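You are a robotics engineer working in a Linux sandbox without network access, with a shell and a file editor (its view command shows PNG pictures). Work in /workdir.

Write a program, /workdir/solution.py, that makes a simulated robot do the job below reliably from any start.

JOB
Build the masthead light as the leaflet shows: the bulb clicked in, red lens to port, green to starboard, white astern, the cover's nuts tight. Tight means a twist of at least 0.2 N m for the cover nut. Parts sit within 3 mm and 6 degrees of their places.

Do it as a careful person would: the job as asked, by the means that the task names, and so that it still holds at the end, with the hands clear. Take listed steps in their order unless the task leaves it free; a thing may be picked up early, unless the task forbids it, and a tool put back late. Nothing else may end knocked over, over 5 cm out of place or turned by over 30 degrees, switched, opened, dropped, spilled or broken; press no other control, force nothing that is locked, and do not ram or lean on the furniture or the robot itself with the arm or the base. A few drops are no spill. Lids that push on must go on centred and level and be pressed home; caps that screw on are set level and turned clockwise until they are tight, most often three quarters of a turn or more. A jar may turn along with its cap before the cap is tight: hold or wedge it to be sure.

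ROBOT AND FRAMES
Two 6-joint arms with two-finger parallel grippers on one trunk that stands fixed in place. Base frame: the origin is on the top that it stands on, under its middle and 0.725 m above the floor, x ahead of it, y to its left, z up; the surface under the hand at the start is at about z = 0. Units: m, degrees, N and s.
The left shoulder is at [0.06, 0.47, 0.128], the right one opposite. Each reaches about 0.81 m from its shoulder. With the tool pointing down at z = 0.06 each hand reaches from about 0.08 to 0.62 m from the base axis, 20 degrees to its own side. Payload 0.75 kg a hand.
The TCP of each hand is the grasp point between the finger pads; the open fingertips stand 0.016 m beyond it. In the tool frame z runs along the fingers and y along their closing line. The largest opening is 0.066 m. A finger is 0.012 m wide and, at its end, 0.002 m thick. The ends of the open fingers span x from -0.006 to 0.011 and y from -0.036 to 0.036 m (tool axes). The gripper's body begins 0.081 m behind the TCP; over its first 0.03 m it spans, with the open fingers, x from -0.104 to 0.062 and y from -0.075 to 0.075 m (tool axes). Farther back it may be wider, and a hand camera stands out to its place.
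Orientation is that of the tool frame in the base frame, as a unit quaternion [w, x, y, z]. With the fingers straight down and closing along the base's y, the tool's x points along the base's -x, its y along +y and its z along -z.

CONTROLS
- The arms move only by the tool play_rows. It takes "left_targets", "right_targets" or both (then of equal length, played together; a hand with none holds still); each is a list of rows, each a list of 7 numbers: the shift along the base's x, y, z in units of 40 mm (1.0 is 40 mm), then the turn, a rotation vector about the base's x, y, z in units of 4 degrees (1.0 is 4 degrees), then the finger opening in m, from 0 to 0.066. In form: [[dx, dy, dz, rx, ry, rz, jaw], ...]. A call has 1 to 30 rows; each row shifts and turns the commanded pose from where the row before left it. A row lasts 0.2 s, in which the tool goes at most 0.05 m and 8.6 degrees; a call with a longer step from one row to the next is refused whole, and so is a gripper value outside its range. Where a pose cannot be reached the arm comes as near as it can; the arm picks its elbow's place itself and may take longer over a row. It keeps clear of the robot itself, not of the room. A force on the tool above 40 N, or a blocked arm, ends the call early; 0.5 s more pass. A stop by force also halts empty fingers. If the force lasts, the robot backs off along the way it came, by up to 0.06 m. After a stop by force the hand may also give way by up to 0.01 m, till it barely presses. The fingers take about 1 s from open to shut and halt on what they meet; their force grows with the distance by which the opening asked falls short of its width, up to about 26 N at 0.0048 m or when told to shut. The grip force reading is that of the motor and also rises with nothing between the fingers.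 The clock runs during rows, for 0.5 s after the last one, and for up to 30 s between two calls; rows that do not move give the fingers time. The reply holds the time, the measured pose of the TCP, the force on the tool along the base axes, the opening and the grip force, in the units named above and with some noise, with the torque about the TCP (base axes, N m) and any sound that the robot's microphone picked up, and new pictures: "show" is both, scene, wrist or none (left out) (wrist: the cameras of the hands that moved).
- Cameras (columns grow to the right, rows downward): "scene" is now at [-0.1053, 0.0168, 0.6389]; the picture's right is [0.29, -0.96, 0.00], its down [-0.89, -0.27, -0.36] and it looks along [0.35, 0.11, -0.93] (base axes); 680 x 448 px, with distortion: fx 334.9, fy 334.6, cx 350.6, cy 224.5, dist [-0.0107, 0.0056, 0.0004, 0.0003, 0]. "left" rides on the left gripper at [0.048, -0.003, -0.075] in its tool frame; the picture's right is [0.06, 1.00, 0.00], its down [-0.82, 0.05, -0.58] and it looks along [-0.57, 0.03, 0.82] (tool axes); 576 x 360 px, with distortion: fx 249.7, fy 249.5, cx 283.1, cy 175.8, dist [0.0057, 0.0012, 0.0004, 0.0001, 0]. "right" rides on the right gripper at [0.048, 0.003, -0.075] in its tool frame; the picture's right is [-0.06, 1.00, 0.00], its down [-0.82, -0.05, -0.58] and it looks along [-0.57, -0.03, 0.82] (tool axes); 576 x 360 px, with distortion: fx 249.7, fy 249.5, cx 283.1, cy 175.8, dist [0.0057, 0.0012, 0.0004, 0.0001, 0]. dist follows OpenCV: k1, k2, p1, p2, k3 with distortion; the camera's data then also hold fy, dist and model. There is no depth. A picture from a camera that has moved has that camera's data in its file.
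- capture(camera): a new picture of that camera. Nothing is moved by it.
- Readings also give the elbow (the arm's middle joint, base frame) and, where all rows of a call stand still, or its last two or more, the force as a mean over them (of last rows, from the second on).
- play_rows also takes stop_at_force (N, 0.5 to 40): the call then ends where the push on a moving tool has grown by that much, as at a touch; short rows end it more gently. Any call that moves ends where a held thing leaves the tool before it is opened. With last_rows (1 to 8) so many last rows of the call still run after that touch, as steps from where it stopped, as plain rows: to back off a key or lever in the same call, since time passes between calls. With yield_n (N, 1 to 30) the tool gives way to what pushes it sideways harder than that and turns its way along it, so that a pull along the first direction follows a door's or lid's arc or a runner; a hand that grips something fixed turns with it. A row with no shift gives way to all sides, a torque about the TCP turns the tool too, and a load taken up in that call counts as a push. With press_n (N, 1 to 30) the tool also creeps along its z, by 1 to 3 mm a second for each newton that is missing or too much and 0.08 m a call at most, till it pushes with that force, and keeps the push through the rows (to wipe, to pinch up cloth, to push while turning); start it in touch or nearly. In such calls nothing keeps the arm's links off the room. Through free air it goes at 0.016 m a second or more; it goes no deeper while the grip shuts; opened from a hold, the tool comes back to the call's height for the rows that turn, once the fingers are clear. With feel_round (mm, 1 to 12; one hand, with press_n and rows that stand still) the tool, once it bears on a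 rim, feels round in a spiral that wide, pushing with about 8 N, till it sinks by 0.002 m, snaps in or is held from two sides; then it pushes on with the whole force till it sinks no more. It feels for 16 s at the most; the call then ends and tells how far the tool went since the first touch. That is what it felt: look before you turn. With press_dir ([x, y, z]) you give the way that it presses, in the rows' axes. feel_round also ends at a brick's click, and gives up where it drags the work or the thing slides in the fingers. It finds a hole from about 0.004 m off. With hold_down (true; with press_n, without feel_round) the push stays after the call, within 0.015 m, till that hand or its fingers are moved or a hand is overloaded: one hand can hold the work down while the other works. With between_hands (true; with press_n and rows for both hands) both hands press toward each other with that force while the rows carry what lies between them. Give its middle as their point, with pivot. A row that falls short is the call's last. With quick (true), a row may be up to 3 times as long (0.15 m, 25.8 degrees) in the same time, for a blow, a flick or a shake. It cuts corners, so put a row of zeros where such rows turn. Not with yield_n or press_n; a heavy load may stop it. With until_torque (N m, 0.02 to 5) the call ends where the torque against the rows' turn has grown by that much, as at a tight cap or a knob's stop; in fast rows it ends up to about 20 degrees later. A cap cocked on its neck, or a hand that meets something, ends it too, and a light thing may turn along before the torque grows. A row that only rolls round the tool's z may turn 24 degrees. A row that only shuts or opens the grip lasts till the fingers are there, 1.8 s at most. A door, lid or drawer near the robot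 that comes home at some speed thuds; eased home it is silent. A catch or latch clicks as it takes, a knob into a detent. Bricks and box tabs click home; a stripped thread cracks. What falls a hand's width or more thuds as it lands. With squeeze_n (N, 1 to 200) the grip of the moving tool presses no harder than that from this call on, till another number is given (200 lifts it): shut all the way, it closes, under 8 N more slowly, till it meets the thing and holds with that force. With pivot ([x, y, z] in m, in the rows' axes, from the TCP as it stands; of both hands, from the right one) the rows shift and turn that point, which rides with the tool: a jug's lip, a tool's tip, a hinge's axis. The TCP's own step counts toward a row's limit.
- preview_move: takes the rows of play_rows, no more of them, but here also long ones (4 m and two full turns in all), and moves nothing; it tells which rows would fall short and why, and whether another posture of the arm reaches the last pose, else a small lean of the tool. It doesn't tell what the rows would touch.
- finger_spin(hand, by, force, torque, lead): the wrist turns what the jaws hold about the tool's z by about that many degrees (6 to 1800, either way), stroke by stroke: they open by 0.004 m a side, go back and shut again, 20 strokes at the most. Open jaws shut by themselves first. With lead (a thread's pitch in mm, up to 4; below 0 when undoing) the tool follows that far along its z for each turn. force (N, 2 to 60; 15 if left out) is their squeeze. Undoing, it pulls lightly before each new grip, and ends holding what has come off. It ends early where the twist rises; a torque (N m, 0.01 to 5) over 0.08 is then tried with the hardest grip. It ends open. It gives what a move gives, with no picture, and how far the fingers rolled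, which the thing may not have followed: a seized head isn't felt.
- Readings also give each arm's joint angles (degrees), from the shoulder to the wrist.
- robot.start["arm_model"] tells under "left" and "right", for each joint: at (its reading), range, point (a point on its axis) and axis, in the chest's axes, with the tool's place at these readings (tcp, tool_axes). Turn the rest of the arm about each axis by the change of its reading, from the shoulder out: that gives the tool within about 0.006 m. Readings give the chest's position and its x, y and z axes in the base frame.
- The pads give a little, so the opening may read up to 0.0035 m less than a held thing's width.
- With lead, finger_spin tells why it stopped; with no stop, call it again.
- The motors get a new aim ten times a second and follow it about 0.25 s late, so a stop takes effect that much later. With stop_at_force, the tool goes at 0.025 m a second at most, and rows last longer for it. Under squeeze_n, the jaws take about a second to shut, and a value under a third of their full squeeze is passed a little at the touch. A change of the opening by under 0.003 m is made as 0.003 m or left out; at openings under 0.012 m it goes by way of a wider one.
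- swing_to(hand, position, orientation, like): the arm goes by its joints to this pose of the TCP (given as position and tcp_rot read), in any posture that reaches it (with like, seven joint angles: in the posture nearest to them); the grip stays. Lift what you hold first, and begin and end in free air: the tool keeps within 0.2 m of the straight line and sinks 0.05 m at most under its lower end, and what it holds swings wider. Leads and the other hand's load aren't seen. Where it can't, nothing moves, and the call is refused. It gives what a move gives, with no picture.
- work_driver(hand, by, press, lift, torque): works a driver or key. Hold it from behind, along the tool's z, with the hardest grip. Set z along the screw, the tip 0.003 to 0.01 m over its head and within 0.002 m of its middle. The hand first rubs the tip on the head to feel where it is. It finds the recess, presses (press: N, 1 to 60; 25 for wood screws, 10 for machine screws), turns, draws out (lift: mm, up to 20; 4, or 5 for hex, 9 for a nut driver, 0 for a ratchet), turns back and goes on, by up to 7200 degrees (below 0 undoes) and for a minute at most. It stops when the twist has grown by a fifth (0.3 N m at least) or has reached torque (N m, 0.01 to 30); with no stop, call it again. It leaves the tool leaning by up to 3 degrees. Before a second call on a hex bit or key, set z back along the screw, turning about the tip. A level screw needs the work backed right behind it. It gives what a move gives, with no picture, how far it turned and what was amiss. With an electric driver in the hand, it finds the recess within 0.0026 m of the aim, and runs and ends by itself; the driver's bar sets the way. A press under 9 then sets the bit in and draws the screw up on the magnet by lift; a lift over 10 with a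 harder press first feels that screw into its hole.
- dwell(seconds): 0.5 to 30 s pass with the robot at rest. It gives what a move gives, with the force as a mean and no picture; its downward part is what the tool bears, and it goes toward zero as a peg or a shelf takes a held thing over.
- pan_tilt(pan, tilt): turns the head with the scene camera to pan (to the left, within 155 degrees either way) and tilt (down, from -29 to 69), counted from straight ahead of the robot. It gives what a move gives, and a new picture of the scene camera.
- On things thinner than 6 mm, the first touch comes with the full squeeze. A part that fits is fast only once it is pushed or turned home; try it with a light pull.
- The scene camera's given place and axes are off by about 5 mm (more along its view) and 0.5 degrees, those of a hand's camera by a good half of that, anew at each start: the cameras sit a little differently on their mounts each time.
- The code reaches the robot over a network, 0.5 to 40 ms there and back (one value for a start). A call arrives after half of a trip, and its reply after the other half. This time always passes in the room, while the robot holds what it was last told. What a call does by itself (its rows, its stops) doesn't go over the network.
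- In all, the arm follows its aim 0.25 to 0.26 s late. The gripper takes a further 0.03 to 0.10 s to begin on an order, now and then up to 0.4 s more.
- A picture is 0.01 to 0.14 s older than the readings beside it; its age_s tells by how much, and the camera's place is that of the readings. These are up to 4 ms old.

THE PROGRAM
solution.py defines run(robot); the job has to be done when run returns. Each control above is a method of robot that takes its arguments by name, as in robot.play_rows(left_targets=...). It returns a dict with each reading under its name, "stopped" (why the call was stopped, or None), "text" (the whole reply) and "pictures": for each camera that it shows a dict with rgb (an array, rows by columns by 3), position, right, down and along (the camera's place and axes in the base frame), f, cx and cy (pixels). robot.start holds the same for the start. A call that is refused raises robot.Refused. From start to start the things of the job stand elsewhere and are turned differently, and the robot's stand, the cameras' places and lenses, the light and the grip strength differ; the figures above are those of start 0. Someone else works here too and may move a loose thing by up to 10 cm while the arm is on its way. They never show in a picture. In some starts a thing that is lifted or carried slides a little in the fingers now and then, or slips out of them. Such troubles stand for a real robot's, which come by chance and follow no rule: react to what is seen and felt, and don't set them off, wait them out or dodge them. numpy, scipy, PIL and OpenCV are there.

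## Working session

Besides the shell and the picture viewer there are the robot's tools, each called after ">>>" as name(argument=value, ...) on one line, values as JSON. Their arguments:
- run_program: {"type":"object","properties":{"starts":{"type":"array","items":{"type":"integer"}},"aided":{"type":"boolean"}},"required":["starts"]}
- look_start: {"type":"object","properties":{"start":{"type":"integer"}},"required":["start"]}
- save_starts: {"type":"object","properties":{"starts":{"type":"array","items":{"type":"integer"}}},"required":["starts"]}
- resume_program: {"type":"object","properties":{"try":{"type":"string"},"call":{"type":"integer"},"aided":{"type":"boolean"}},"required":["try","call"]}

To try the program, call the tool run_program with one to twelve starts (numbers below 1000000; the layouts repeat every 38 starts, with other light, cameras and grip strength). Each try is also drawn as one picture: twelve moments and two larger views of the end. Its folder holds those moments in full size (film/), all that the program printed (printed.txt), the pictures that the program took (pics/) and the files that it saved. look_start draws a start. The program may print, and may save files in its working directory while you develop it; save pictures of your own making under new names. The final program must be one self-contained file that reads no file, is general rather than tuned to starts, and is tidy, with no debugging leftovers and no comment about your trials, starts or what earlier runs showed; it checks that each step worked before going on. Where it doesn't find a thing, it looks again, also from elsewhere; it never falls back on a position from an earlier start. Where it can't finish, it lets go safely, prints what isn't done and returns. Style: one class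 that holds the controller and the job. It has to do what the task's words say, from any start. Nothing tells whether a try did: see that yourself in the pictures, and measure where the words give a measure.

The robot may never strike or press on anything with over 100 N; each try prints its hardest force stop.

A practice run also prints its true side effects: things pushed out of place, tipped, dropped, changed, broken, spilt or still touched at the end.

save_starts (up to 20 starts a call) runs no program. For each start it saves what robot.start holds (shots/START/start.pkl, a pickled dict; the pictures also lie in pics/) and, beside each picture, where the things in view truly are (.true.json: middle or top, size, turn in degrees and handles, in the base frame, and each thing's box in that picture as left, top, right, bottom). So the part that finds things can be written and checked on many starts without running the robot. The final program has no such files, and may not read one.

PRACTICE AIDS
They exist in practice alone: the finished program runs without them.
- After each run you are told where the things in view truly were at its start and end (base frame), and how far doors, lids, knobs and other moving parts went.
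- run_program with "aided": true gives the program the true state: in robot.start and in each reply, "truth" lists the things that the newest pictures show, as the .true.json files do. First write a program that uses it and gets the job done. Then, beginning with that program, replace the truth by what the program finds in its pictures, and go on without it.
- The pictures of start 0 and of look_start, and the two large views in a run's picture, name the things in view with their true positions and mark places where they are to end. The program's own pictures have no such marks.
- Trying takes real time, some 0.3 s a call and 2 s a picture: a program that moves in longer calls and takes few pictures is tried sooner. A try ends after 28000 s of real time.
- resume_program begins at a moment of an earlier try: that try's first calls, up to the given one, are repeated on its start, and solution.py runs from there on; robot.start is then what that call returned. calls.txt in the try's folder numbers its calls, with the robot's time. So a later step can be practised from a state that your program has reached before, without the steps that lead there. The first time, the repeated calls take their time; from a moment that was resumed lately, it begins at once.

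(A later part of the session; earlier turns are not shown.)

```bash
cd /workdir; cat src/c_vision.py
```

```text
# -------------------------------------------------------------------- vision
# A plan is a picture redrawn on a grid in the table's plane.

CELL = 0.002
CORNER = np.array([-0.06, -0.56])
GRID = np.dstack(np.meshgrid(CORNER[0] + CELL * np.arange(400),
                             CORNER[1] + CELL * np.arange(610), 0.0))
FINGER = np.r_[prism(rectangle(-2.5, 9.5, -0.3, 3.5), 17, 17)[0], prism(rectangle(-30, 26, 3, 36), -60, -60)[0]]


def project(picture, points):
    local = apply(inv(picture.pose), points)
    x, y = (local[..., i] / np.maximum(local[..., 2], 1e-3) for i in (0, 1))
    k1, k2, p1, p2 = picture.distortion[:4]
    square = np.minimum(x * x + y * y, 4)
    gain = 1 + k1 * square + k2 * square ** 2 + 2 * p1 * y + 2 * p2 * x
    bent = np.stack([x * gain + p2 * square, y * gain + p1 * square], -1)
    return bent * picture.focal + picture.centre


def sample(image, pixels):
    return cv2.remap(image, pixels.astype(np.float32), None, cv2.INTER_LINEAR,
                     borderMode=cv2.BORDER_REPLICATE)


def behind(corners, eye, points):
    """Which points a convex solid hides from an eye; those on its near side aren't hidden."""
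    faces = np.unique(ConvexHull(corners.reshape(-1, 3)).equations.round(6), axis=0)
    start, end = (place @ faces[:, :3].T + faces[:, 3] + 0.3 * MM for place in (eye, points))
    share = start / np.where(start == end, 1e-9, start - end)
    enters = np.where(start >= end, share, 0).max(1)
    return enters < np.where(start < end, share, 1).min(1, initial=1)


def in_sight(picture, points):
    """Which points lie inside the picture and not behind a finger."""
    pixels = project(picture, points)
    seen = np.all((pixels > 3) & (pixels < np.array(picture.image.shape[1::-1]) - 4), -1)
    for side in (-1, 1) if picture.arm else ():
        seen[seen] = ~behind((FINGER + (0, picture.width / 2, 0)) * (1, side, 1), picture.arm.camera[:3, 3],
                             apply(picture.arm.camera @ inv(picture.pose), points[seen]))
    return seen


def to_cells(points):
    return (points[..., :2] - CORNER) / CELL


def cast(picture, points):
    """Where the camera sees points against the table."""
    eye = picture.pose[:3, 3]
    return eye + (points - eye) * eye[2] / np.maximum(eye[2] - points[..., 2:], 0.01)


def draw(solids, size=GRID.shape[:2]):
    """Mask of convex solids whose corners are given in cells."""
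    mask = np.zeros(size, np.uint8)
    for corners in solids:
        cv2.fillConvexPoly(mask, cv2.convexHull(np.round(corners.reshape(-1, 2) * 16).astype(np.int32)), 1, shift=4)
    return mask


def silhouette(picture, part):
    return draw([to_cells(cast(picture, apply(part.pose, solid))) for solid in part.kind.solids]) > 0


def distance_to(mask):
    return cv2.distanceTransform((~mask).view(np.uint8), cv2.DIST_L2, 5) * CELL


def thick_parts(mask, radius):
    """What is left of a mask where a disc fits into it."""
    return distance_to(distance_to(~mask) > radius) <= radius


def disc(radius):
    return cv2.getStructuringElement(cv2.MORPH_ELLIPSE, (2 * round(radius / CELL) + 1,) * 2)


def blur(image, sigma):
    return cv2.GaussianBlur(image.astype(np.float32), (0, 0), sigma)


def make_plan(picture):
    """Colour maps of a picture, relative to the table's own colour."""
    seen = in_sight(picture, GRID)
    red, green, blue = cv2.split(sample(np.log(blur(picture.image, 0.5)), project(picture, GRID)))
    level = (red + green + blue) / 3
    table = seen & (blue - red >= np.percentile((blue - red)[seen], 60))
    warm, lime = (tone - np.median(tone[table]) for tone in (red - blue, green - (red + blue) / 2))
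    level -= np.median(level[table])
    plain = ramp(warm, 0.10, 0.21)
    maps = {"warm": warm, "plain": plain, "bright": level / 0.8, "dark": -level / 0.3,
            "white": plain * ramp(level, 0.05, 0.35), "yellow": 4 * ramp(warm, 0.30, 0.50) * (lime > 0),
            "red": ramp(red - green, 0.25, 0.55), "green": ramp(lime, 0.10, 0.30) * (green > red)}
    return Record(picture=picture, seen=seen, maps=maps, covered=blur(plain + maps["green"], 1) > 0.7)


def match(plan, kind, rest, near, reach):
    """Best score and pose of a part, turned as given, within reach of a point."""
    where = shift(*near) @ rest
    steps = round(reach / CELL)
    score = 1.0
    for colour, solids in kind.cues:
        rims = [to_cells(cast(plan.picture, apply(where, solid))) for solid in solids]
        low = np.floor(np.hstack(rims).min((0, 1))) - 4
        size = (np.ceil(np.hstack(rims).max((0, 1))) - low + 5).astype(int)
        fine = draw([(rim - low) * 3 + 1 for rim in rims], size[::-1] * 3).astype(np.float32)
        inside = cv2.resize(fine, size, interpolation=cv2.INTER_AREA)
        outside = cv2.dilate(inside, disc(0.006)) - inside
        window = [cv2.getRectSubPix(image, size + 2 * steps, low + (size - 1) / 2)
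                  for image in (plan.maps[colour], plan.seen.view(np.uint8))]
        values, seen = window[0], window[1].astype(np.float32)
        means, shares = [], []
        for mask in (inside, outside):
            shares.append(cv2.matchTemplate(seen, mask / mask.sum(), cv2.TM_CCORR))
            means.append(cv2.matchTemplate(values * seen, mask / mask.sum(), cv2.TM_CCORR)
                         / np.maximum(shares[-1], 1e-3))
        score *= np.tanh(1.5 * np.maximum(means[0] - means[1], 0)) * ramp(np.minimum(*shares), 0.15, 0.7)
    row, column = np.unravel_index(score.argmax(), score.shape)
    return (score.max() ** (1 / len(kind.cues)),
            shift((column - steps) * CELL, (row - steps) * CELL) @ where)


def locate(plan, kind, near, reach):
    """The best sighting of a part near a point, in any of its resting poses."""
    found = []
    for index, rest in enumerate(kind.rests):
        symmetric = kind.round and abs(rest[2, 2]) > 0.99
        spot, span, yaws = near, reach, around(1 if symmetric else 18)
        for spread in (10, 6, 2):
            tries = [(*match(plan, kind, about_z(yaw) @ rest, spot, span), yaw) for yaw in yaws]
            score, where, yaw = max(tries, key=lambda entry: entry[0])
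            spot, span = (where @ inv(rest))[:2, 3], 0.01
            yaws = [yaw] if symmetric else yaw + np.arange(-2, 3) * spread * DEG
        found.append(Record(kind=kind, rest=index, pose=where, spot=spot, score=score))
    return max(found, key=lambda part: part.score - 0.03 * bool(part.rest))


def detect(plan, kind, least):
    """Sightings of a kind of part anywhere in a plan, best first."""
    colour = plan.maps[kind.cues[0][0]] * plan.seen
    sigma = 0.45 * kind.radius / CELL
    blobs = blur(colour, sigma) - blur(colour, 2 * sigma)
    peaks = (blobs == ndimage.maximum_filter(blobs, round(1.5 * kind.radius / CELL))) & (blobs > max(0.02, 0.25 * blobs.max()))
    seeds = GRID[peaks][np.argsort(-blobs[peaks])][:25 if kind is NUT else 12 if kind.radius > 0.05 else 4]
    found = []
    for part in sorted((locate(plan, kind, seed[:2], 0.02 + kind.radius / 2) for seed in seeds),
                       key=lambda part: -part.score):
        if part.score > least and all(norm(part.spot - other.spot) > 0.02 for other in found):
            found.append(part)
    return found


def edge_points(edges):
    """Points every 2 mm along edges, each paired with its edge's direction."""
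    along = edges[:, 1] - edges[:, 0]
    counts = np.ceil(norm(along, axis=1) / (2 * MM)).astype(int)
    shares = np.concatenate([(np.arange(count) + 0.5) / count for count in counts])
    along = np.repeat(along, counts, 0)
    return np.stack([np.repeat(edges[:, 0], counts, 0) + shares[:, None] * along,
                     along / norm(along, axis=1, keepdims=True)], 1)


def outline(kind, eye):
    """The edge points of a part that an eye sees, all in the part's own frame."""
    edges = [np.stack([corners, np.roll(corners, -1, 0)], 1) for corners in kind.rims]
    for low, high in kind.walls:
        facing = np.sum(np.cross(np.roll(low, -1, 0) - low, UP) * (eye - low), 1) > 0
        edges.append(np.stack([low, high], 1)[facing != np.roll(facing, 1)])
    points = edge_points(np.vstack(edges))
    for solid in kind.solids:
        points = points[~behind(solid, eye, points[:, 0])]
    return points


def edge_gaps(picture, edges, tint, where, pivot, span):
    """For edge points: pixels to the nearest edge in the picture, its strength, the
    point's weight, and how the pixels change when the pose is nudged about a pivot."""
    edges = edges[in_sight(picture, apply(where, edges[:, 0]))]
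    if not len(edges):
        return np.zeros(0), np.zeros(0), np.zeros(0), np.zeros((0, 6))
    points = apply(where, edges[:, 0])
    pixels = project(picture, points)
    tangents = project(picture, apply(where, edges[:, 0] + MM * edges[:, 1])) - pixels
    lengths = norm(tangents, axis=1)
    tangents /= lengths[:, None] + 1e-12
    normals = tangents[:, ::-1] * (1, -1)
    slopes = np.array([np.sum((project(picture, apply(pivot @ nudge(step) @ inv(pivot), points)) - pixels) * normals, 1)
                       for step in 1e-5 * np.eye(6)]).T / 1e-5
    steps = np.arange(-round(4 * span) - 4, round(4 * span) + 5) / 2
    across = pixels[:, None] + steps[:, None] * normals[:, None]
    profile = sum(sample(picture.image, across + side * tangents[:, None]) for side in (-1, 0, 1)) / 3
    steepness = 2 * norm(ndimage.gaussian_filter1d(profile @ np.transpose(tint), 1.2, axis=1, order=1), axis=2)
    before, middle, after = steepness[:, :-2], steepness[:, 1:-1], steepness[:, 2:]
    contrast = middle / profile[:, 1:-1].mean(2)
    merit = (middle >= np.maximum(before, after)) * np.tanh(contrast / 0.3) * np.exp(-0.5 * (steps[1:-1] / span) ** 2)
    best = np.arange(len(points)), merit.argmax(1)
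    fraction = (before - after)[best] / np.minimum((before - 2 * middle + after)[best], -1e-6) / 4
    return steps[1:-1][best[1]] + fraction, ramp(contrast[best], 0.02, 0.08), np.minimum(lengths, 1), slopes


def fit(pictures, edges_from, tint, where, pivot, motions, span, start=None):
    """Nudges a pose about a pivot till its edges lie on those in the pictures.

    edges_from gives the edge points that an eye sees, motions the likely nudges, span
    the likely gaps in pixels, start how much of each motion to begin with. Returns the
    pose, the share of the edges that were found, and how much of each motion it took.
    """
    amounts = np.zeros(len(motions)) if start is None else start
    for reach in np.r_[np.geomspace(span, 1.2, 6), 1.2]:
        now = pivot @ nudge(amounts @ motions) @ inv(pivot) @ where
        found = [edge_gaps(picture, edges_from(apply(inv(now), picture.pose[:3, 3])), tint, now, pivot, reach)
                 for picture in pictures]
        gaps, strength, lengths, slopes = (np.concatenate(column) for column in zip(*found))
        slopes = slopes @ motions.T
        for _ in range(4):
            weighted = slopes.T * lengths * strength / (1 + (gaps / (0.6 * reach)) ** 2) ** 2 / (0.6 * reach) ** 2
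            step = np.linalg.solve(weighted @ slopes + np.eye(len(motions)), weighted @ gaps - amounts)
            amounts, gaps = amounts + step, gaps - slopes @ step
    support = np.sum(lengths * strength * ramp(abs(gaps), 1.4, 0.6)) / max(lengths.sum(), 20)
    return pivot @ nudge(amounts @ motions) @ inv(pivot) @ where, support, amounts


def measure(pictures, kind, where, pivot, doubt, span=4):
    """Fits a part from several first guesses; returns the best pose and its support.

    doubt is the likely error in the pivot's axes; the part may also have turned about its axis.
    """
    axis = inv(pivot) @ where @ shift(kind.axis)
    spin = np.r_[np.cross(axis[:3, 3], axis[:3, 2]), axis[:3, 2]] * 4 * DEG * (doubt[0] > 0 and not kind.round)
    motions = np.array([motion for motion in (*np.diag(doubt), spin) if motion.any()])
    large = np.any(abs(motions) > doubts(1, 1.5), 1)
    starts = [None] + [size * step for step in np.eye(len(motions))[large] for size in (-2.6, -1.3, 1.3, 2.6)]
    fits = [fit(pictures, lambda eye: outline(kind, eye), kind.tint, where, pivot, motions, span, start)
            for start in starts]
    best = max(fits, key=lambda result: result[1] - 0.012 * norm(result[2]))[:2]
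    if 'D' in globals(): show(pictures, kind, where, best, pivot, doubt, span)  #DBG
    return best
```

```bash
cd /workdir; cat src/d_arm.py src/e_plan.py
```

```text
# ----------------------------------------------------------------------- arm

UPPER_ARM = np.array([0.0595, 0.0, 0.3])
FOREARM = 0.3
HAND = 0.1997
REACH = 0.598  # of the wrist from the shoulder, the elbow still a little bent
FULL_REACH = 0.604
JOINT_LOW = np.array([-170, -100, 5, -80, 12, -165]) * DEG
JOINT_HIGH = np.array([170, 67, 170, 80, 120, 165]) * DEG
SAG = np.array([0, 0, 0.4, 0, 0.1, 0]) * DEG
SAG_RANGE = np.array([0.35, 0.9, 0.9, 0.35, 0.6, 0.4]) * DEG
PLAY = np.array([0.12, 0.1, 0.25, 0.12, 0.2, 0.15]) * DEG
TOLERANCE = doubts((0.3, 0.3, 1.2), (0.5, 0.5, 0.4))


def make_arm(side):
    sign = -1 if side == "left" else 1
    return Record(side=side, signs=np.array([sign, 1, 1, sign, 1, sign]),
                  shoulder=shift(0.06, -sign * 0.47, 0.128), offsets=np.zeros(6), foot=np.eye(4),
                  sag=SAG, calibrated=False, jaw=0.066, load=None)


def forward(arm, joints):
    """Tool pose as the robot reckons it from its joint angles."""
    q = joints * arm.signs
    return (arm.shoulder @ about_z(q[0]) @ about_y(q[1]) @ pose((0, q[2], 0), UPPER_ARM)
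            @ pose(q[3] * UP, FOREARM * UP) @ about_y(q[4]) @ pose(q[5] * UP, HAND * UP))


def backward(arm, tools):
    """Inverse of forward for one or many poses; out of reach, the arm is stretched."""
    x, y, z = (tools[..., :3, 3] - HAND * tools[..., :3, 2] - arm.shoulder[:3, 3]).T
    upper, crank = norm(UPPER_ARM), np.arctan2(UPPER_ARM[0], UPPER_ARM[2])
    bend = np.arccos(np.clip((x * x + y * y + z * z - upper ** 2 - FOREARM ** 2) / (2 * upper * FOREARM), -1, 1))
    waist = np.arctan2(y, x)
    lift = np.arctan2(np.hypot(x, y), z) - np.arctan2(FOREARM * np.sin(bend), upper + FOREARM * np.cos(bend))
    rest = Rotation.from_euler("ZY", np.stack([waist, lift + bend], -1)).inv().as_matrix() @ tools[..., :3, :3]
    return arm.signs * np.stack([waist, lift - crank, bend + crank, np.arctan2(rest[..., 1, 2], rest[..., 0, 2]),
                                 tilt(rest), np.arctan2(rest[..., 2, 1], -rest[..., 2, 0])], -1)


def true_pose(arm, joints):
    return arm.foot @ forward(arm, joints + arm.offsets)


def joints_for(arm, tool):
    return backward(arm, inv(arm.foot) @ tool) - arm.offsets


def stretch(arm, tools):
    """Distance from the shoulder to the wrist."""
    return norm(tools[..., :3, 3] - HAND * tools[..., :3, 2] - (arm.foot @ arm.shoulder)[:3, 3], axis=-1)


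def bearing_of(arm, place):
    return np.arctan2(place[1] - arm.shoulder[1, 3], place[0] - arm.shoulder[0, 3])


def pointing_down(arm, place, roll=0.0, lean=0.0):
    """Tool pose at a place, pointing outward by lean and rolled about its own axis."""
    return shift(*place) @ about_z(bearing_of(arm, place)) @ about_y(np.pi - lean) @ about_z(roll)


def within_reach(arm, tool, reach=REACH):
    """The tool's pose, pointed outward as far as it takes to get there."""
    lean = Rotation.from_rotvec(0.5 * DEG * -about_z(bearing_of(arm, tool[:3, 3]))[:3, 1]).as_matrix()
    tool = tool.copy()
    for _ in range(140):
        if stretch(arm, tool) < reach and joints_for(arm, tool)[4] < JOINT_HIGH[4]:
            break
        tool[:3, :3] = lean @ tool[:3, :3]
    return tool


def aim(arm, joints, way=np.zeros(6), push=0.0):
    """The pose to command so that joints moving a given way come to rest at these angles.

    push is a downward force in N.
    """
    lever = norm(forward(arm, joints)[:2, 3] - arm.shoulder[:2, 3])
    aimed = joints - arm.sag + way * PLAY
    aimed[1] += lever * ((1.2 * way[1] - 2.0) * DEG + push / 265)
    aimed[2] += (lever - apply(about_y(joints[1]), UPPER_ARM)[0]) * push / 227
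    return forward(arm, aimed)


def correction(arm, goal):
    """A step toward a goal close by. Joints move in jerks, so it uses as few as will do."""
    tip = arm.load.held if arm.load else shift(z=0.01)
    now = true_pose(arm, arm.joints) @ tip
    miss = difference(goal @ tip, now) / TOLERANCE
    slopes = np.array([difference(true_pose(arm, arm.joints + step) @ tip, now) / TOLERANCE
                       for step in 1e-4 * np.eye(6)]).T / 1e-4
    jerk = np.sum(slopes ** 2, 0)
    options = []
    for used in np.array(list(product((0, 1), repeat=6))):
        active = slopes * used
        step = np.linalg.solve(active.T @ active + np.diag(0.003 * jerk), active.T @ miss)
        options.append((np.sum((miss - slopes @ step) ** 2) + jerk @ (used * (0.07 * DEG) ** 2 + 0.003 * step ** 2), step))
    return min(options, key=lambda option: option[0])[1], abs(miss).max()


# --------------------------------------------------------------- calibration

# Errors of the joints, of the camera's mount and of the arm's foot.
ARM_DOUBT = np.r_[np.array([1, 1, 1, 2, 4, 4]) * DEG, doubts(0.3, 0.3), doubts((15, 15, 4), (0.4, 0.4, 0))]
FINGER_EDGES = np.array([[(8.8, 3.4, 14), (15.8, 17.55, -20)], [(-1.87, 0.2, 14), (-19.5, 5.1, -35)],
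                         [(7, 0.05, 15.95), (-2, 0.05, 15.95)]]) * MM


def camera_on_hand(arm, pictures):
    """The camera's pose on the tool, from the fingers' outline in its pictures."""
    average = Record(**vars(pictures[0]))
    average.image = np.mean([picture.image for picture in pictures], 0)
    average.pose, average.arm = np.eye(4), None
    finger = FINGER_EDGES + (0, average.width / 2, 0)
    return inv(fit([average], lambda eye: edge_points(np.r_[finger, finger * (1, -1, 1)]), np.eye(3),
                   inv(arm.told_camera), np.eye(4), np.diag(doubts(3, 0.3)), 16)[0])


def table_texture(picture, light):
    """The mottling of the bare table in a picture's plan; zero elsewhere."""
    plan = make_plan(picture)
    bare = distance_to(~plan.seen | plan.covered | silhouette(picture, light)) > 0.006
    near, wide = (blur(plan.maps["warm"] * bare, sigma) / (blur(bare, sigma) + 1e-6) for sigma in (0.8, 4))
    return np.clip(near - wide, -0.04, 0.04) * bare


def pair_up(first, second, half, reach):
    """Places of the same patches of table in two textures; sizes in cells."""
    size = 2 * half + 1
    shared = cv2.blur(((first != 0) & (second != 0)).astype(np.float32), (size, size)) > 0.75
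    pairs = []
    for y, x in (np.argwhere(shared[::half, ::half]) * half).tolist():
        score = cv2.matchTemplate(cv2.getRectSubPix(second, (size + 2 * reach,) * 2, (x, y)),
                                  cv2.getRectSubPix(first, (size, size), (x, y)), cv2.TM_CCORR_NORMED)
        _, best, _, (i, j) = cv2.minMaxLoc(score)
        if best > 0.6 and 0 < min(i, j) and max(i, j) < 2 * reach:
            before, after = np.array([[score[j, i + side], score[j + side, i]] for side in (-1, 1)])
            peak = (i, j) + 0.5 * (before - after) / (before + after - 2 * best - 1e-9)
            pairs.append([GRID[y, x], GRID[y, x] + np.r_[peak - reach, 0] * CELL])
    return np.reshape(pairs, (-1, 2, 3))


def adjust(arm, views, pairs, scene_pose, scene_doubt):
    """Fits an arm's errors and the views' poses so that paired places coincide.

    The last view is the scene's. Returns how many pairs agree in each view.
    """
    index = np.repeat(list(pairs), [len(places) for places in pairs.values()], axis=0)
    start = np.array([view.pose for view in views])[index]
    rays = np.einsum("npji,npj->npi", start[..., :3, :3], np.vstack(list(pairs.values())) - start[..., :3, 3])

    def poses(errors):
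        arm.offsets = errors[:6]
        arm.foot = arm.shoulder @ nudge(errors[12:18]) @ inv(arm.shoulder)
        camera = nudge(errors[6:12]) @ arm.camera
        cameras = [true_pose(arm, view.joints) @ camera for view in views[:-1]] + [scene_pose]
        return np.array([view @ nudge(own) for view, own in zip(cameras, errors[18:].reshape(-1, 6))])

    def gaps(errors):
        cameras = poses(errors)[index]
        sight = np.einsum("npij,npj->npi", cameras[..., :3, :3], rays)
        places = cameras[..., :2, 3] - sight[..., :2] * cameras[..., 2:3, 3] / sight[..., 2:]
        return (places[:, 0] - places[:, 1]) / (0.002 * norm(cameras[..., 2:3, 3], axis=1))

    doubt = np.r_[ARM_DOUBT, np.tile(doubts(0.15, 0.03), len(views) - 1), scene_doubt]
    scaled, unit = np.zeros(len(doubt)), np.eye(len(doubt))
    for tolerance in (30, 10, 3, 1.5, 1.5):
        gap = gaps(scaled * doubt)
        weight = 1 / np.sqrt(1 + (norm(gap, axis=1, keepdims=True) / tolerance) ** 2)
        slopes = np.array([((gaps((scaled + 1e-3 * step) * doubt) - gap) * weight).ravel() / 1e-3 for step in unit])
        scaled -= np.linalg.solve(slopes @ slopes.T + unit, slopes @ (gap * weight).ravel() + scaled)
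    errors = scaled * doubt
    agree = norm(gaps(errors), axis=1) < 2
    for view, fitted in zip(views, poses(errors)):
        view.pose = fitted
    arm.camera = nudge(errors[6:12]) @ arm.camera
    arm.dbg = (errors, np.sqrt(np.diag(inv(slopes @ slopes.T + unit))) * doubt, np.median(norm(gap, axis=1)))  #DBG
    return np.bincount(index[agree].ravel(), minlength=len(views))


def calibrate(arm, pictures, scene, scene_doubt, light):
    """Finds an arm's errors from pictures of the table; tells whether it could."""
    views, scene_pose = pictures + [scene], scene.pose
    camera = camera_on_hand(arm, pictures)
    for half, reach in ((16, 28), (10, 3)):
        arm.camera = camera
        textures = [table_texture(view, light) for view in views]
        pairs = {(i, j): pair_up(textures[i], textures[j], half, reach)
                 for i, j in combinations(range(len(views)), 2)}
        counts = adjust(arm, views, pairs, scene_pose, scene_doubt)
        say("cal", arm.side, counts, "median %.2f" % arm.dbg[2], "\n   ", arm.dbg[0][:18] / np.r_[[DEG] * 6, UNIT, UNIT], "\n   ", arm.dbg[1][:18] / np.r_[[DEG] * 6, UNIT, UNIT])  #DBG
    return np.median(counts) > 40 and counts[-1] > 20


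# ------------------------------------------------------------------ planning

MARGINS = np.array([0.002, 0.006, 0.012, 0.022])
MARGIN_COSTS = np.array([np.inf, 3.0, 0.7, 0.2])
STEP_COST = 2.0


def from_point(x, y):
    return np.hypot(GRID[..., 0] - x, GRID[..., 1] - y)


def robot_heights(arms):
    """Height map of the camera's post and the arms' feet."""
    post = np.hypot(np.maximum(GRID[..., 0], 0), GRID[..., 1])
    heights = np.maximum(0.06 * (post < 0.056), 0.6 * (post < 0.03))
    for arm in arms:
        distance = from_point(*arm.shoulder[:2, 3])
        heights = np.maximum.reduce([heights, 0.025 * (distance < 0.115), 0.17 * (distance < 0.07)])
    return heights


def furniture_heights(plan, light):
    """Height map of what is too large to be a part: the leaflet, pots and blocks."""
    unknown = plan.seen & plan.covered
    backdrop = thick_parts(unknown & (GRID[..., 0] > light.pose[0, 3]), 0.05)
    backdrop = ndimage.grey_closing(backdrop, (80, 1))
    slope = np.minimum(2.0 * CELL * np.cumsum(backdrop, 1), 0.275)
    clutter = thick_parts(unknown, 0.021) & ~backdrop
    wooden = blur(plan.maps["warm"], 3) > 0.45
    return np.maximum(slope, clutter * np.where(distance_to(wooden) < 0.01, 0.015, 0.085))


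def with_parts(heights, parts):
    for part in parts:
        for solid in part.kind.solids:
            corners = apply(part.pose, solid)
            heights = np.maximum(heights, draw([to_cells(corners)]) * corners[..., 2].max())
    return heights


def widened(heights):
    """The height map grown by each of the margins; the table itself isn't raised."""
    grown = np.dstack([cv2.dilate(heights.astype(np.float32), disc(margin)) for margin in MARGINS])
    return np.where(grown > 0, grown + MARGINS / 2, 0.001)


def hand_points(opening):
    """Points on the fingers, their rail, the camera, the bracket and the wrist."""
    points = []
    for z in np.linspace(0.016, -0.064, 11):
        taper = min(0.47 * (0.016 - z), 0.03)
        half, thick = 0.006 + taper, 0.003 + taper
        points += [(PAD_X + x, side * (opening / 2 + y), z)
                   for x in np.linspace(-half, half, 4) for y in (0, thick) for side in (-1, 1)]
    for x0, x1, half, z in ((-22, 22, 75, -68), (22, 62, 12, -68), (-100, -60, 25, -92),
                            (-118, -60, 25, -115), (-35, 35, 35, -150), (-35, 35, 35, -220)):
        points += [(x * MM, y * MM, z * MM) for x in np.linspace(x0, x1, 3)
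                   for y in np.linspace(-half, half, 2 + half // 8)]
    return np.array(points)


def grasp_costs(arm, kind, tools, obstacles):
    """How awkward it is to grasp a part with each of some tool poses; infinite if impossible."""
    joints, length = joints_for(arm, tools), stretch(arm, tools)
    wrists = tools[:, :2, 3] - HAND * tools[:, :2, 2]
    from_post = norm(np.linspace(arm.shoulder[:2, 3], wrists, 12), axis=2).min(0)
    possible = (np.all((joints > JOINT_LOW) & (joints < JOINT_HIGH), 1) & (length < REACH) & (from_post > 0.075)
                & (abs(tools[:, 2, 1]) < 0.1) & (tools[:, 2, 2] < -0.4))
    points = hand_points(kind.opening) @ tools[possible, :3, :3].swapaxes(1, 2) + tools[possible, None, :3, 3]
    cells = np.clip(np.round(to_cells(points)).astype(int), 0, np.array(GRID.shape[1::-1]) - 1)
    touches = np.any(obstacles[cells[..., 1], cells[..., 0]] > points[..., 2:], 1)
    costs = np.full(len(tools), np.inf)
    costs[possible] = np.where(touches, MARGIN_COSTS, 0).sum(1)
    return (costs + 0.8 * (np.pi - tilt(tools)) + 0.04 * abs(joints[:, 5]) + 0.3 * abs(joints[:, 3])
            + 1.5 * ramp(length, 0.57, REACH) ** 2)


def plan_leg(arms, part, seat, obstacles, spots):
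    """The first leg of the cheapest way that takes a part to its seat by the first arm.

    Returns the cost, the arm, the grasp and the pose on the table that the leg
    ends in, which is None if it ends in the seat.
    """
    kind = part.kind
    roll = abs(joints_for(arms[0], seat @ kind.grasps)[:, 5])
    seating = np.full((len(arms), 1, len(roll)), np.inf)
    seating[0] = np.where(kind.final & (roll < JOINT_HIGH[5] - 8 * DEG), 0.04 * roll * (not kind.round), np.inf)

    def costs_at(poses):
        return (np.array([[grasp_costs(arm, kind, where @ kind.grasps, obstacles) for where in poses] for arm in arms])
                + 10 * norm(kind.grasps[:, :2, 3], axis=1))

    first = costs_at([part.pose])
    stops, onward = [], seating
    if spots and np.min(first + seating) > STEP_COST:
        stops = [shift(*spot) @ about_z(yaw) @ rest for spot in spots for rest in kind.rests for yaw in around(12)]
        costs = costs_at(stops)
        for _ in range(3):
            remaining = np.min(costs + onward.min(1, keepdims=True), (0, 2), keepdims=True) + STEP_COST
            onward = np.hstack([seating, costs + remaining])
    total = first + onward
    arm, stop, grasp = np.unravel_index(total.argmin(), total.shape)
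    return Record(cost=total.min(), part=part, arm=arms[arm], grasp=kind.grasps[grasp], stop=([None] + stops)[stop])
```

```bash
cd /workdir; sed -n 1,270p src/f_job.py
```

```text
# ------------------------------------------------------------------- the job

CRUISE = 0.19  # height of the TCP at which any load passes over the light
LOOK = 0.09    # least height of the TCP for a first look at a part
OPEN = 0.066
STROKE = 150 * DEG  # the wrist turns a nut from minus this to plus this
SEARCH = np.array(list(product(range(-12, 13), repeat=2))) * 0.3 * MM  # where a seat may truly be


class MastheadLight:
    """The controller of both arms and the job. A mishap raises RuntimeError."""

    def __init__(self, robot):
        self.robot = robot
        self.arms = [make_arm("left"), make_arm("right")]
        self.reply = {}
        self.note(robot.start)
        for arm in self.arms:
            arm.told_camera = inv(forward(arm, arm.joints)) @ self.told_pose(robot.start["pictures"][arm.side])
            arm.camera, arm.command = arm.told_camera, forward(arm, arm.joints)
        self.head = np.eye(4)
        self.light = None
        self.loose, self.fitted, self.phantoms = [], [], []
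        self.fixtures = self.hidden = None

    # Readings and pictures

    def note(self, reply):
        self.reply = reply
        for arm in self.arms:
            w, x, y, z = reply[arm.side + "_tcp_rot"]
            arm.joints = backward(arm, pose(Rotation.from_quat([x, y, z, w]).as_rotvec(),
                                            reply[arm.side + "_position"]))
            arm.width = reply[arm.side + "_grip_width"]

    @staticmethod
    def tool(arm):
        return true_pose(arm, arm.joints)

    @staticmethod
    def told_pose(shot):
        axes = np.array([shot["right"], shot["down"], shot["along"]]).T
        return pose(Rotation.from_matrix(axes).as_rotvec(), shot["position"])

    def capture(self, arm=None):
        """A picture from an arm's camera, or else from the scene camera."""
        camera = arm.side if arm else "scene"
        shot = self.robot.capture(camera=camera)["pictures"][camera]
        picture = Record(arm=arm, image=shot["rgb"].astype(np.float32) + 12, distortion=shot["dist"],
                         focal=np.array([shot["f"], shot["fy"]]), centre=np.array([shot["cx"], shot["cy"]]) - 0.5)
        picture.call = D.calls  #DBG
        if arm:
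            picture.joints, picture.width = backward(arm, self.told_pose(shot) @ inv(arm.told_camera)), arm.width
            picture.pose = true_pose(arm, picture.joints) @ arm.camera
        else:
            picture.pose = self.told_pose(shot) @ self.head
        D.pictures[D.calls] = picture  #DBG
        return picture

    # Motion

    def take_command(self, arm, rise=0.0):
        """Gives the hand a known command, from which the following rows count."""
        command = aim(arm, joints_for(arm, within_reach(arm, shift(z=rise) @ self.tool(arm), FULL_REACH)))
        x, y, z, w = Rotation.from_matrix(command[:3, :3]).as_quat()
        with suppress(self.robot.Refused):
            self.note(self.robot.swing_to(hand=arm.side, position=command[:3, 3].tolist(), orientation=[w, x, y, z],
                                          like=self.reply[arm.side + "_joint angles"]))
            arm.command = command

    def play(self, arm, commands, **options):
        """Commands poses, one a row; tells whether all of them were played."""
        for first in range(0, len(commands), 30):
            chunk = commands[first:first + 30]
            rows = [[*(difference(after, before) / np.repeat([0.04, 4 * DEG], 3)).tolist(), arm.jaw]
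                    for before, after in zip([arm.command] + chunk, chunk)]
            self.note(self.robot.play_rows(**{arm.side + "_targets": rows}, **options))
            arm.command = chunk[-1]
            if self.reply["stopped"]:
                arm.command = forward(arm, arm.joints)
                return False
        return True

    def move(self, arm, goal, step=0.035, push=0.0, **options):
        """Moves in a straight line, aiming past the joints' sag and friction.

        push is a downward force in N.
        """
        start, first = self.tool(arm), arm.joints
        last = joints_for(arm, goal)
        change = last - first
        turn = max(abs(change[5] - change[0]) + abs(change[3]), norm(difference(goal, start)[3:]))
        count = int(max(norm(goal[:3, 3] - start[:3, 3]) / step, turn / (6.5 * DEG))) + 1
        reach = max(REACH, stretch(arm, goal), stretch(arm, start)) + 1e-4
        commands, before = [arm.command], first
        for share in np.arange(1, count + 1) / count:
            tool = true_pose(arm, first + share * change)
            tool[:3, 3] = start[:3, 3] + share * (goal[:3, 3] - start[:3, 3])
            joints = joints_for(arm, within_reach(arm, tool, reach))
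            way, before = np.clip((joints - before) * count / (0.08 * DEG), -1, 1), joints
            jump = difference(aim(arm, joints, way, push), commands[-1])
            pieces = int(max(norm(jump[:3]) / 0.048, norm(jump[3:]) / (8.3 * DEG))) + 1
            for _ in range(pieces):
                place = commands[-1][:3, 3]
                commands.append(shift(*place) @ nudge(jump / pieces) @ shift(*-place) @ commands[-1])
        if not self.play(arm, commands[1:] + commands[-1:], **options):
            raise RuntimeError(self.reply["stopped"])

    def trim(self, arm, goal, push=0.0):
        """Makes one small step toward a goal; returns by how much the joints missed it."""
        joints = arm.joints + correction(arm, goal)[0]
        self.move(arm, true_pose(arm, joints), push=push)
        return arm.joints - joints

    def settle(self, arm, goal, slack=1.3, step=0.035):
        """Moves to a pose in free air, to within slack times the tolerance, learning the joints' sag."""
        goal = within_reach(arm, goal, FULL_REACH)
        self.move(arm, goal, step)
        error, sag = arm.joints - joints_for(arm, goal), arm.sag
        misses = []  #DBG
        for attempt in range(9):
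            misses.append(round(float(norm(difference(goal, self.tool(arm))[:3]) / MM), 1))  #DBG
            if attempt > 1 and norm(difference(goal, self.tool(arm))[:3]) > 0.006:
                say('blocked', misses, difference(goal, self.tool(arm)) / UNIT)  #DBG
                arm.sag = sag
                raise RuntimeError(f"something is in the {arm.side} hand's way")
            arm.sag = np.clip(arm.sag + error * max(0.7 - 0.15 * attempt, 0.35), SAG - SAG_RANGE, SAG + SAG_RANGE)
            change, miss = correction(arm, goal)
            if miss < slack or not change.any():
                break
            error = self.trim(arm, goal)
        else:
            arm.sag = sag
        say('settle', misses, difference(goal, self.tool(arm)) / UNIT, 'sag', arm.sag[:3] / DEG)  #DBG

    def set_jaw(self, arm, jaw):
        arm.jaw = jaw
        self.play(arm, [arm.command] * 3)

    def above(self, arm, tool, height):
        return within_reach(arm, shift(z=max(height - tool[2, 3], 0)) @ tool)

    def rise(self, arm, height=CRUISE):
        tool = self.tool(arm)
        if tool[2, 3] < height - 0.025:
            self.move(arm, within_reach(arm, shift(z=0.025) @ tool, FULL_REACH), 0.01)
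            self.move(arm, self.above(arm, tool, height))

    def travel(self, arm, goal, height=CRUISE):
        """Goes up, across and down to a pose; the hand turns well clear of the post."""
        self.rise(arm, height)
        arm.sag = SAG
        over = self.above(arm, goal, height)
        for end in (self.tool(arm), over):
            if norm(end[:2, 3]) < 0.16:
                self.move(arm, within_reach(arm, shift(0.16 - end[0, 3]) @ end))
        self.move(arm, over)
        self.take_command(arm)
        if goal[2, 3] < height:
            self.move(arm, within_reach(arm, goal))

    def park(self, arm):
        home = pointing_down(arm, (0.3, arm.shoulder[1, 3], 0.28))
        if norm(difference(home, self.tool(arm))[:3]) > 0.03:
            self.travel(arm, home)

    # Finding things

    def find_light(self):
        for pan, head_tilt in ((5, 63), (25, 55), (-20, 55)):
            self.note(self.robot.pan_tilt(pan=pan, tilt=head_tilt))
            found = detect(make_plan(self.capture()), LIGHT, 0.4)
            if found:
                return found[0]
        raise RuntimeError("the light's base is not in sight")

    def calibrate(self, arm, place):
        """Calibrates an arm with pictures from over a place and from nearer by."""
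        scene = self.capture()
        scene_doubt = doubts(0.5, 0.05) if any(other.calibrated for other in self.arms) else doubts(7, 0.7)
        nearer = arm.shoulder[:2, 3] + arc(0.32, bearing_of(arm, place))[0]
        pictures = []
        self.set_jaw(arm, OPEN)
        for twist in (0, 12, -12):
            views = [(nearer, 0.15, roll, lean)
                     for roll, lean in ((100, -22), (100, 18), (0, 18), (0, -22), (-100, -22), (-100, 18))]
            views += [(place, 0.17, roll, 0) for roll in range(-150, 151, 60)]
            for spot, height, roll, lean in views:
                goal = pointing_down(arm, (*spot, height), (roll + twist) * DEG, lean * DEG)
                self.travel(arm, goal, height if pictures else CRUISE)
                pictures.append(self.capture(arm))
            if calibrate(arm, pictures, scene, scene_doubt, self.light):
                arm.calibrated = True
                return pictures, scene
        raise RuntimeError(f"the {arm.side} arm could not be calibrated")

    def prepare(self):
        """Finds the light, chooses the arm that builds and measures the light with it."""
        for arm in self.arms:
            self.take_command(arm)
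            self.park(arm)
        self.light = self.find_light()
        self.arms.sort(key=lambda arm: norm(self.light.spot - arm.shoulder[:2, 3]))
        told = self.told_pose(self.reply["pictures"]["scene"])
        pictures, scene = self.calibrate(self.arms[0], self.light.spot)
        self.head = inv(told) @ scene.pose
        self.light = locate(make_plan(scene), LIGHT, self.light.spot, 0.03)
        self.light.pose, support = measure(pictures[-6:], LIGHT, self.light.pose, self.light.pose, doubts(3, 0))
        say('light', support, P(self.light.pose))  #DBG
        if support < 0.4:
            raise RuntimeError("the light's base could not be measured")

    def take_stock(self, picture):
        """Updates the loose parts from a picture; those that it cannot show are kept."""
        plan = make_plan(picture)
        robot = robot_heights(self.arms)

        def hide(parts):
            for part in parts:
                plan.seen &= distance_to(silhouette(picture, part)) > CELL

        hide([self.light] + self.fitted)
        for kind in (COVER, RED, GREEN, BULB, WHITE, NUT):
            wanted = sum(step[0] is kind for step in STEPS[len(self.fitted):])
            found = [part for part in (detect(plan, kind, 0.5) if wanted else [])
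                     if not any(other.kind is kind and norm(other.spot - part.spot) < 0.01 for other in self.phantoms)]
            found += [old for old in self.loose if old.kind is kind and plan.seen[silhouette(picture, old)].mean() < 0.9
                      and all(norm(old.spot - part.spot) > 0.02 for part in found)]
            found = sorted(found, key=lambda part: -part.score)
            if wanted: say('stock', kind.name, [(round(float(f.score), 2), f.rest, (f.spot / MM).round().tolist()) for f in found])  #DBG
            self.loose = [part for part in self.loose if part.kind is not kind] + found[:wanted]
            hide(found[:wanted])
            if kind is GREEN:
                fixtures = np.maximum(robot, furniture_heights(plan, self.light))
                plan.seen &= distance_to(fixtures > 0) > 2 * CELL
        if not picture.arm:
            self.fixtures, self.hidden = fixtures, ~plan.seen

    def find(self, kind):
        """The loose parts of a kind, seen by the scene camera or else by the hands."""
        for arm in self.arms:
            self.park(arm)
        self.take_stock(self.capture())
        x, y = self.light.spot
        for spot in ((x + 0.09, y + 0.08), (x + 0.06, y - 0.03), (x - 0.1, y), (0.3, 0.45), (0.48, 0.4),
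                     (0.14, 0.22), (0.42, -0.14), (0.3, -0.3), (0.16, -0.14)):
            if any(part.kind is kind for part in self.loose):
                break
            arm = min(self.arms, key=lambda arm: norm(spot - arm.shoulder[:2, 3]))
            self.call_up(arm)
            self.set_jaw(arm, OPEN)
            self.travel(arm, within_reach(arm, pointing_down(arm, (*spot, 0.24))))
            self.take_stock(self.capture(arm))
        found = [part for part in self.loose if part.kind is kind]
        if not found:
            self.phantoms.clear()
            raise RuntimeError(f"no {kind.name} is in sight")
        return found

    def call_up(self, arm):
        """Gets the other arm out of the way and this one calibrated."""
        for other in self.arms:
            if other is not arm:
                self.park(other)
        if not arm.calibrated:
            self.calibrate(arm, (0.28, 0.15 * arm.shoulder[1, 3]))

    def inspect(self, arm, part):
```

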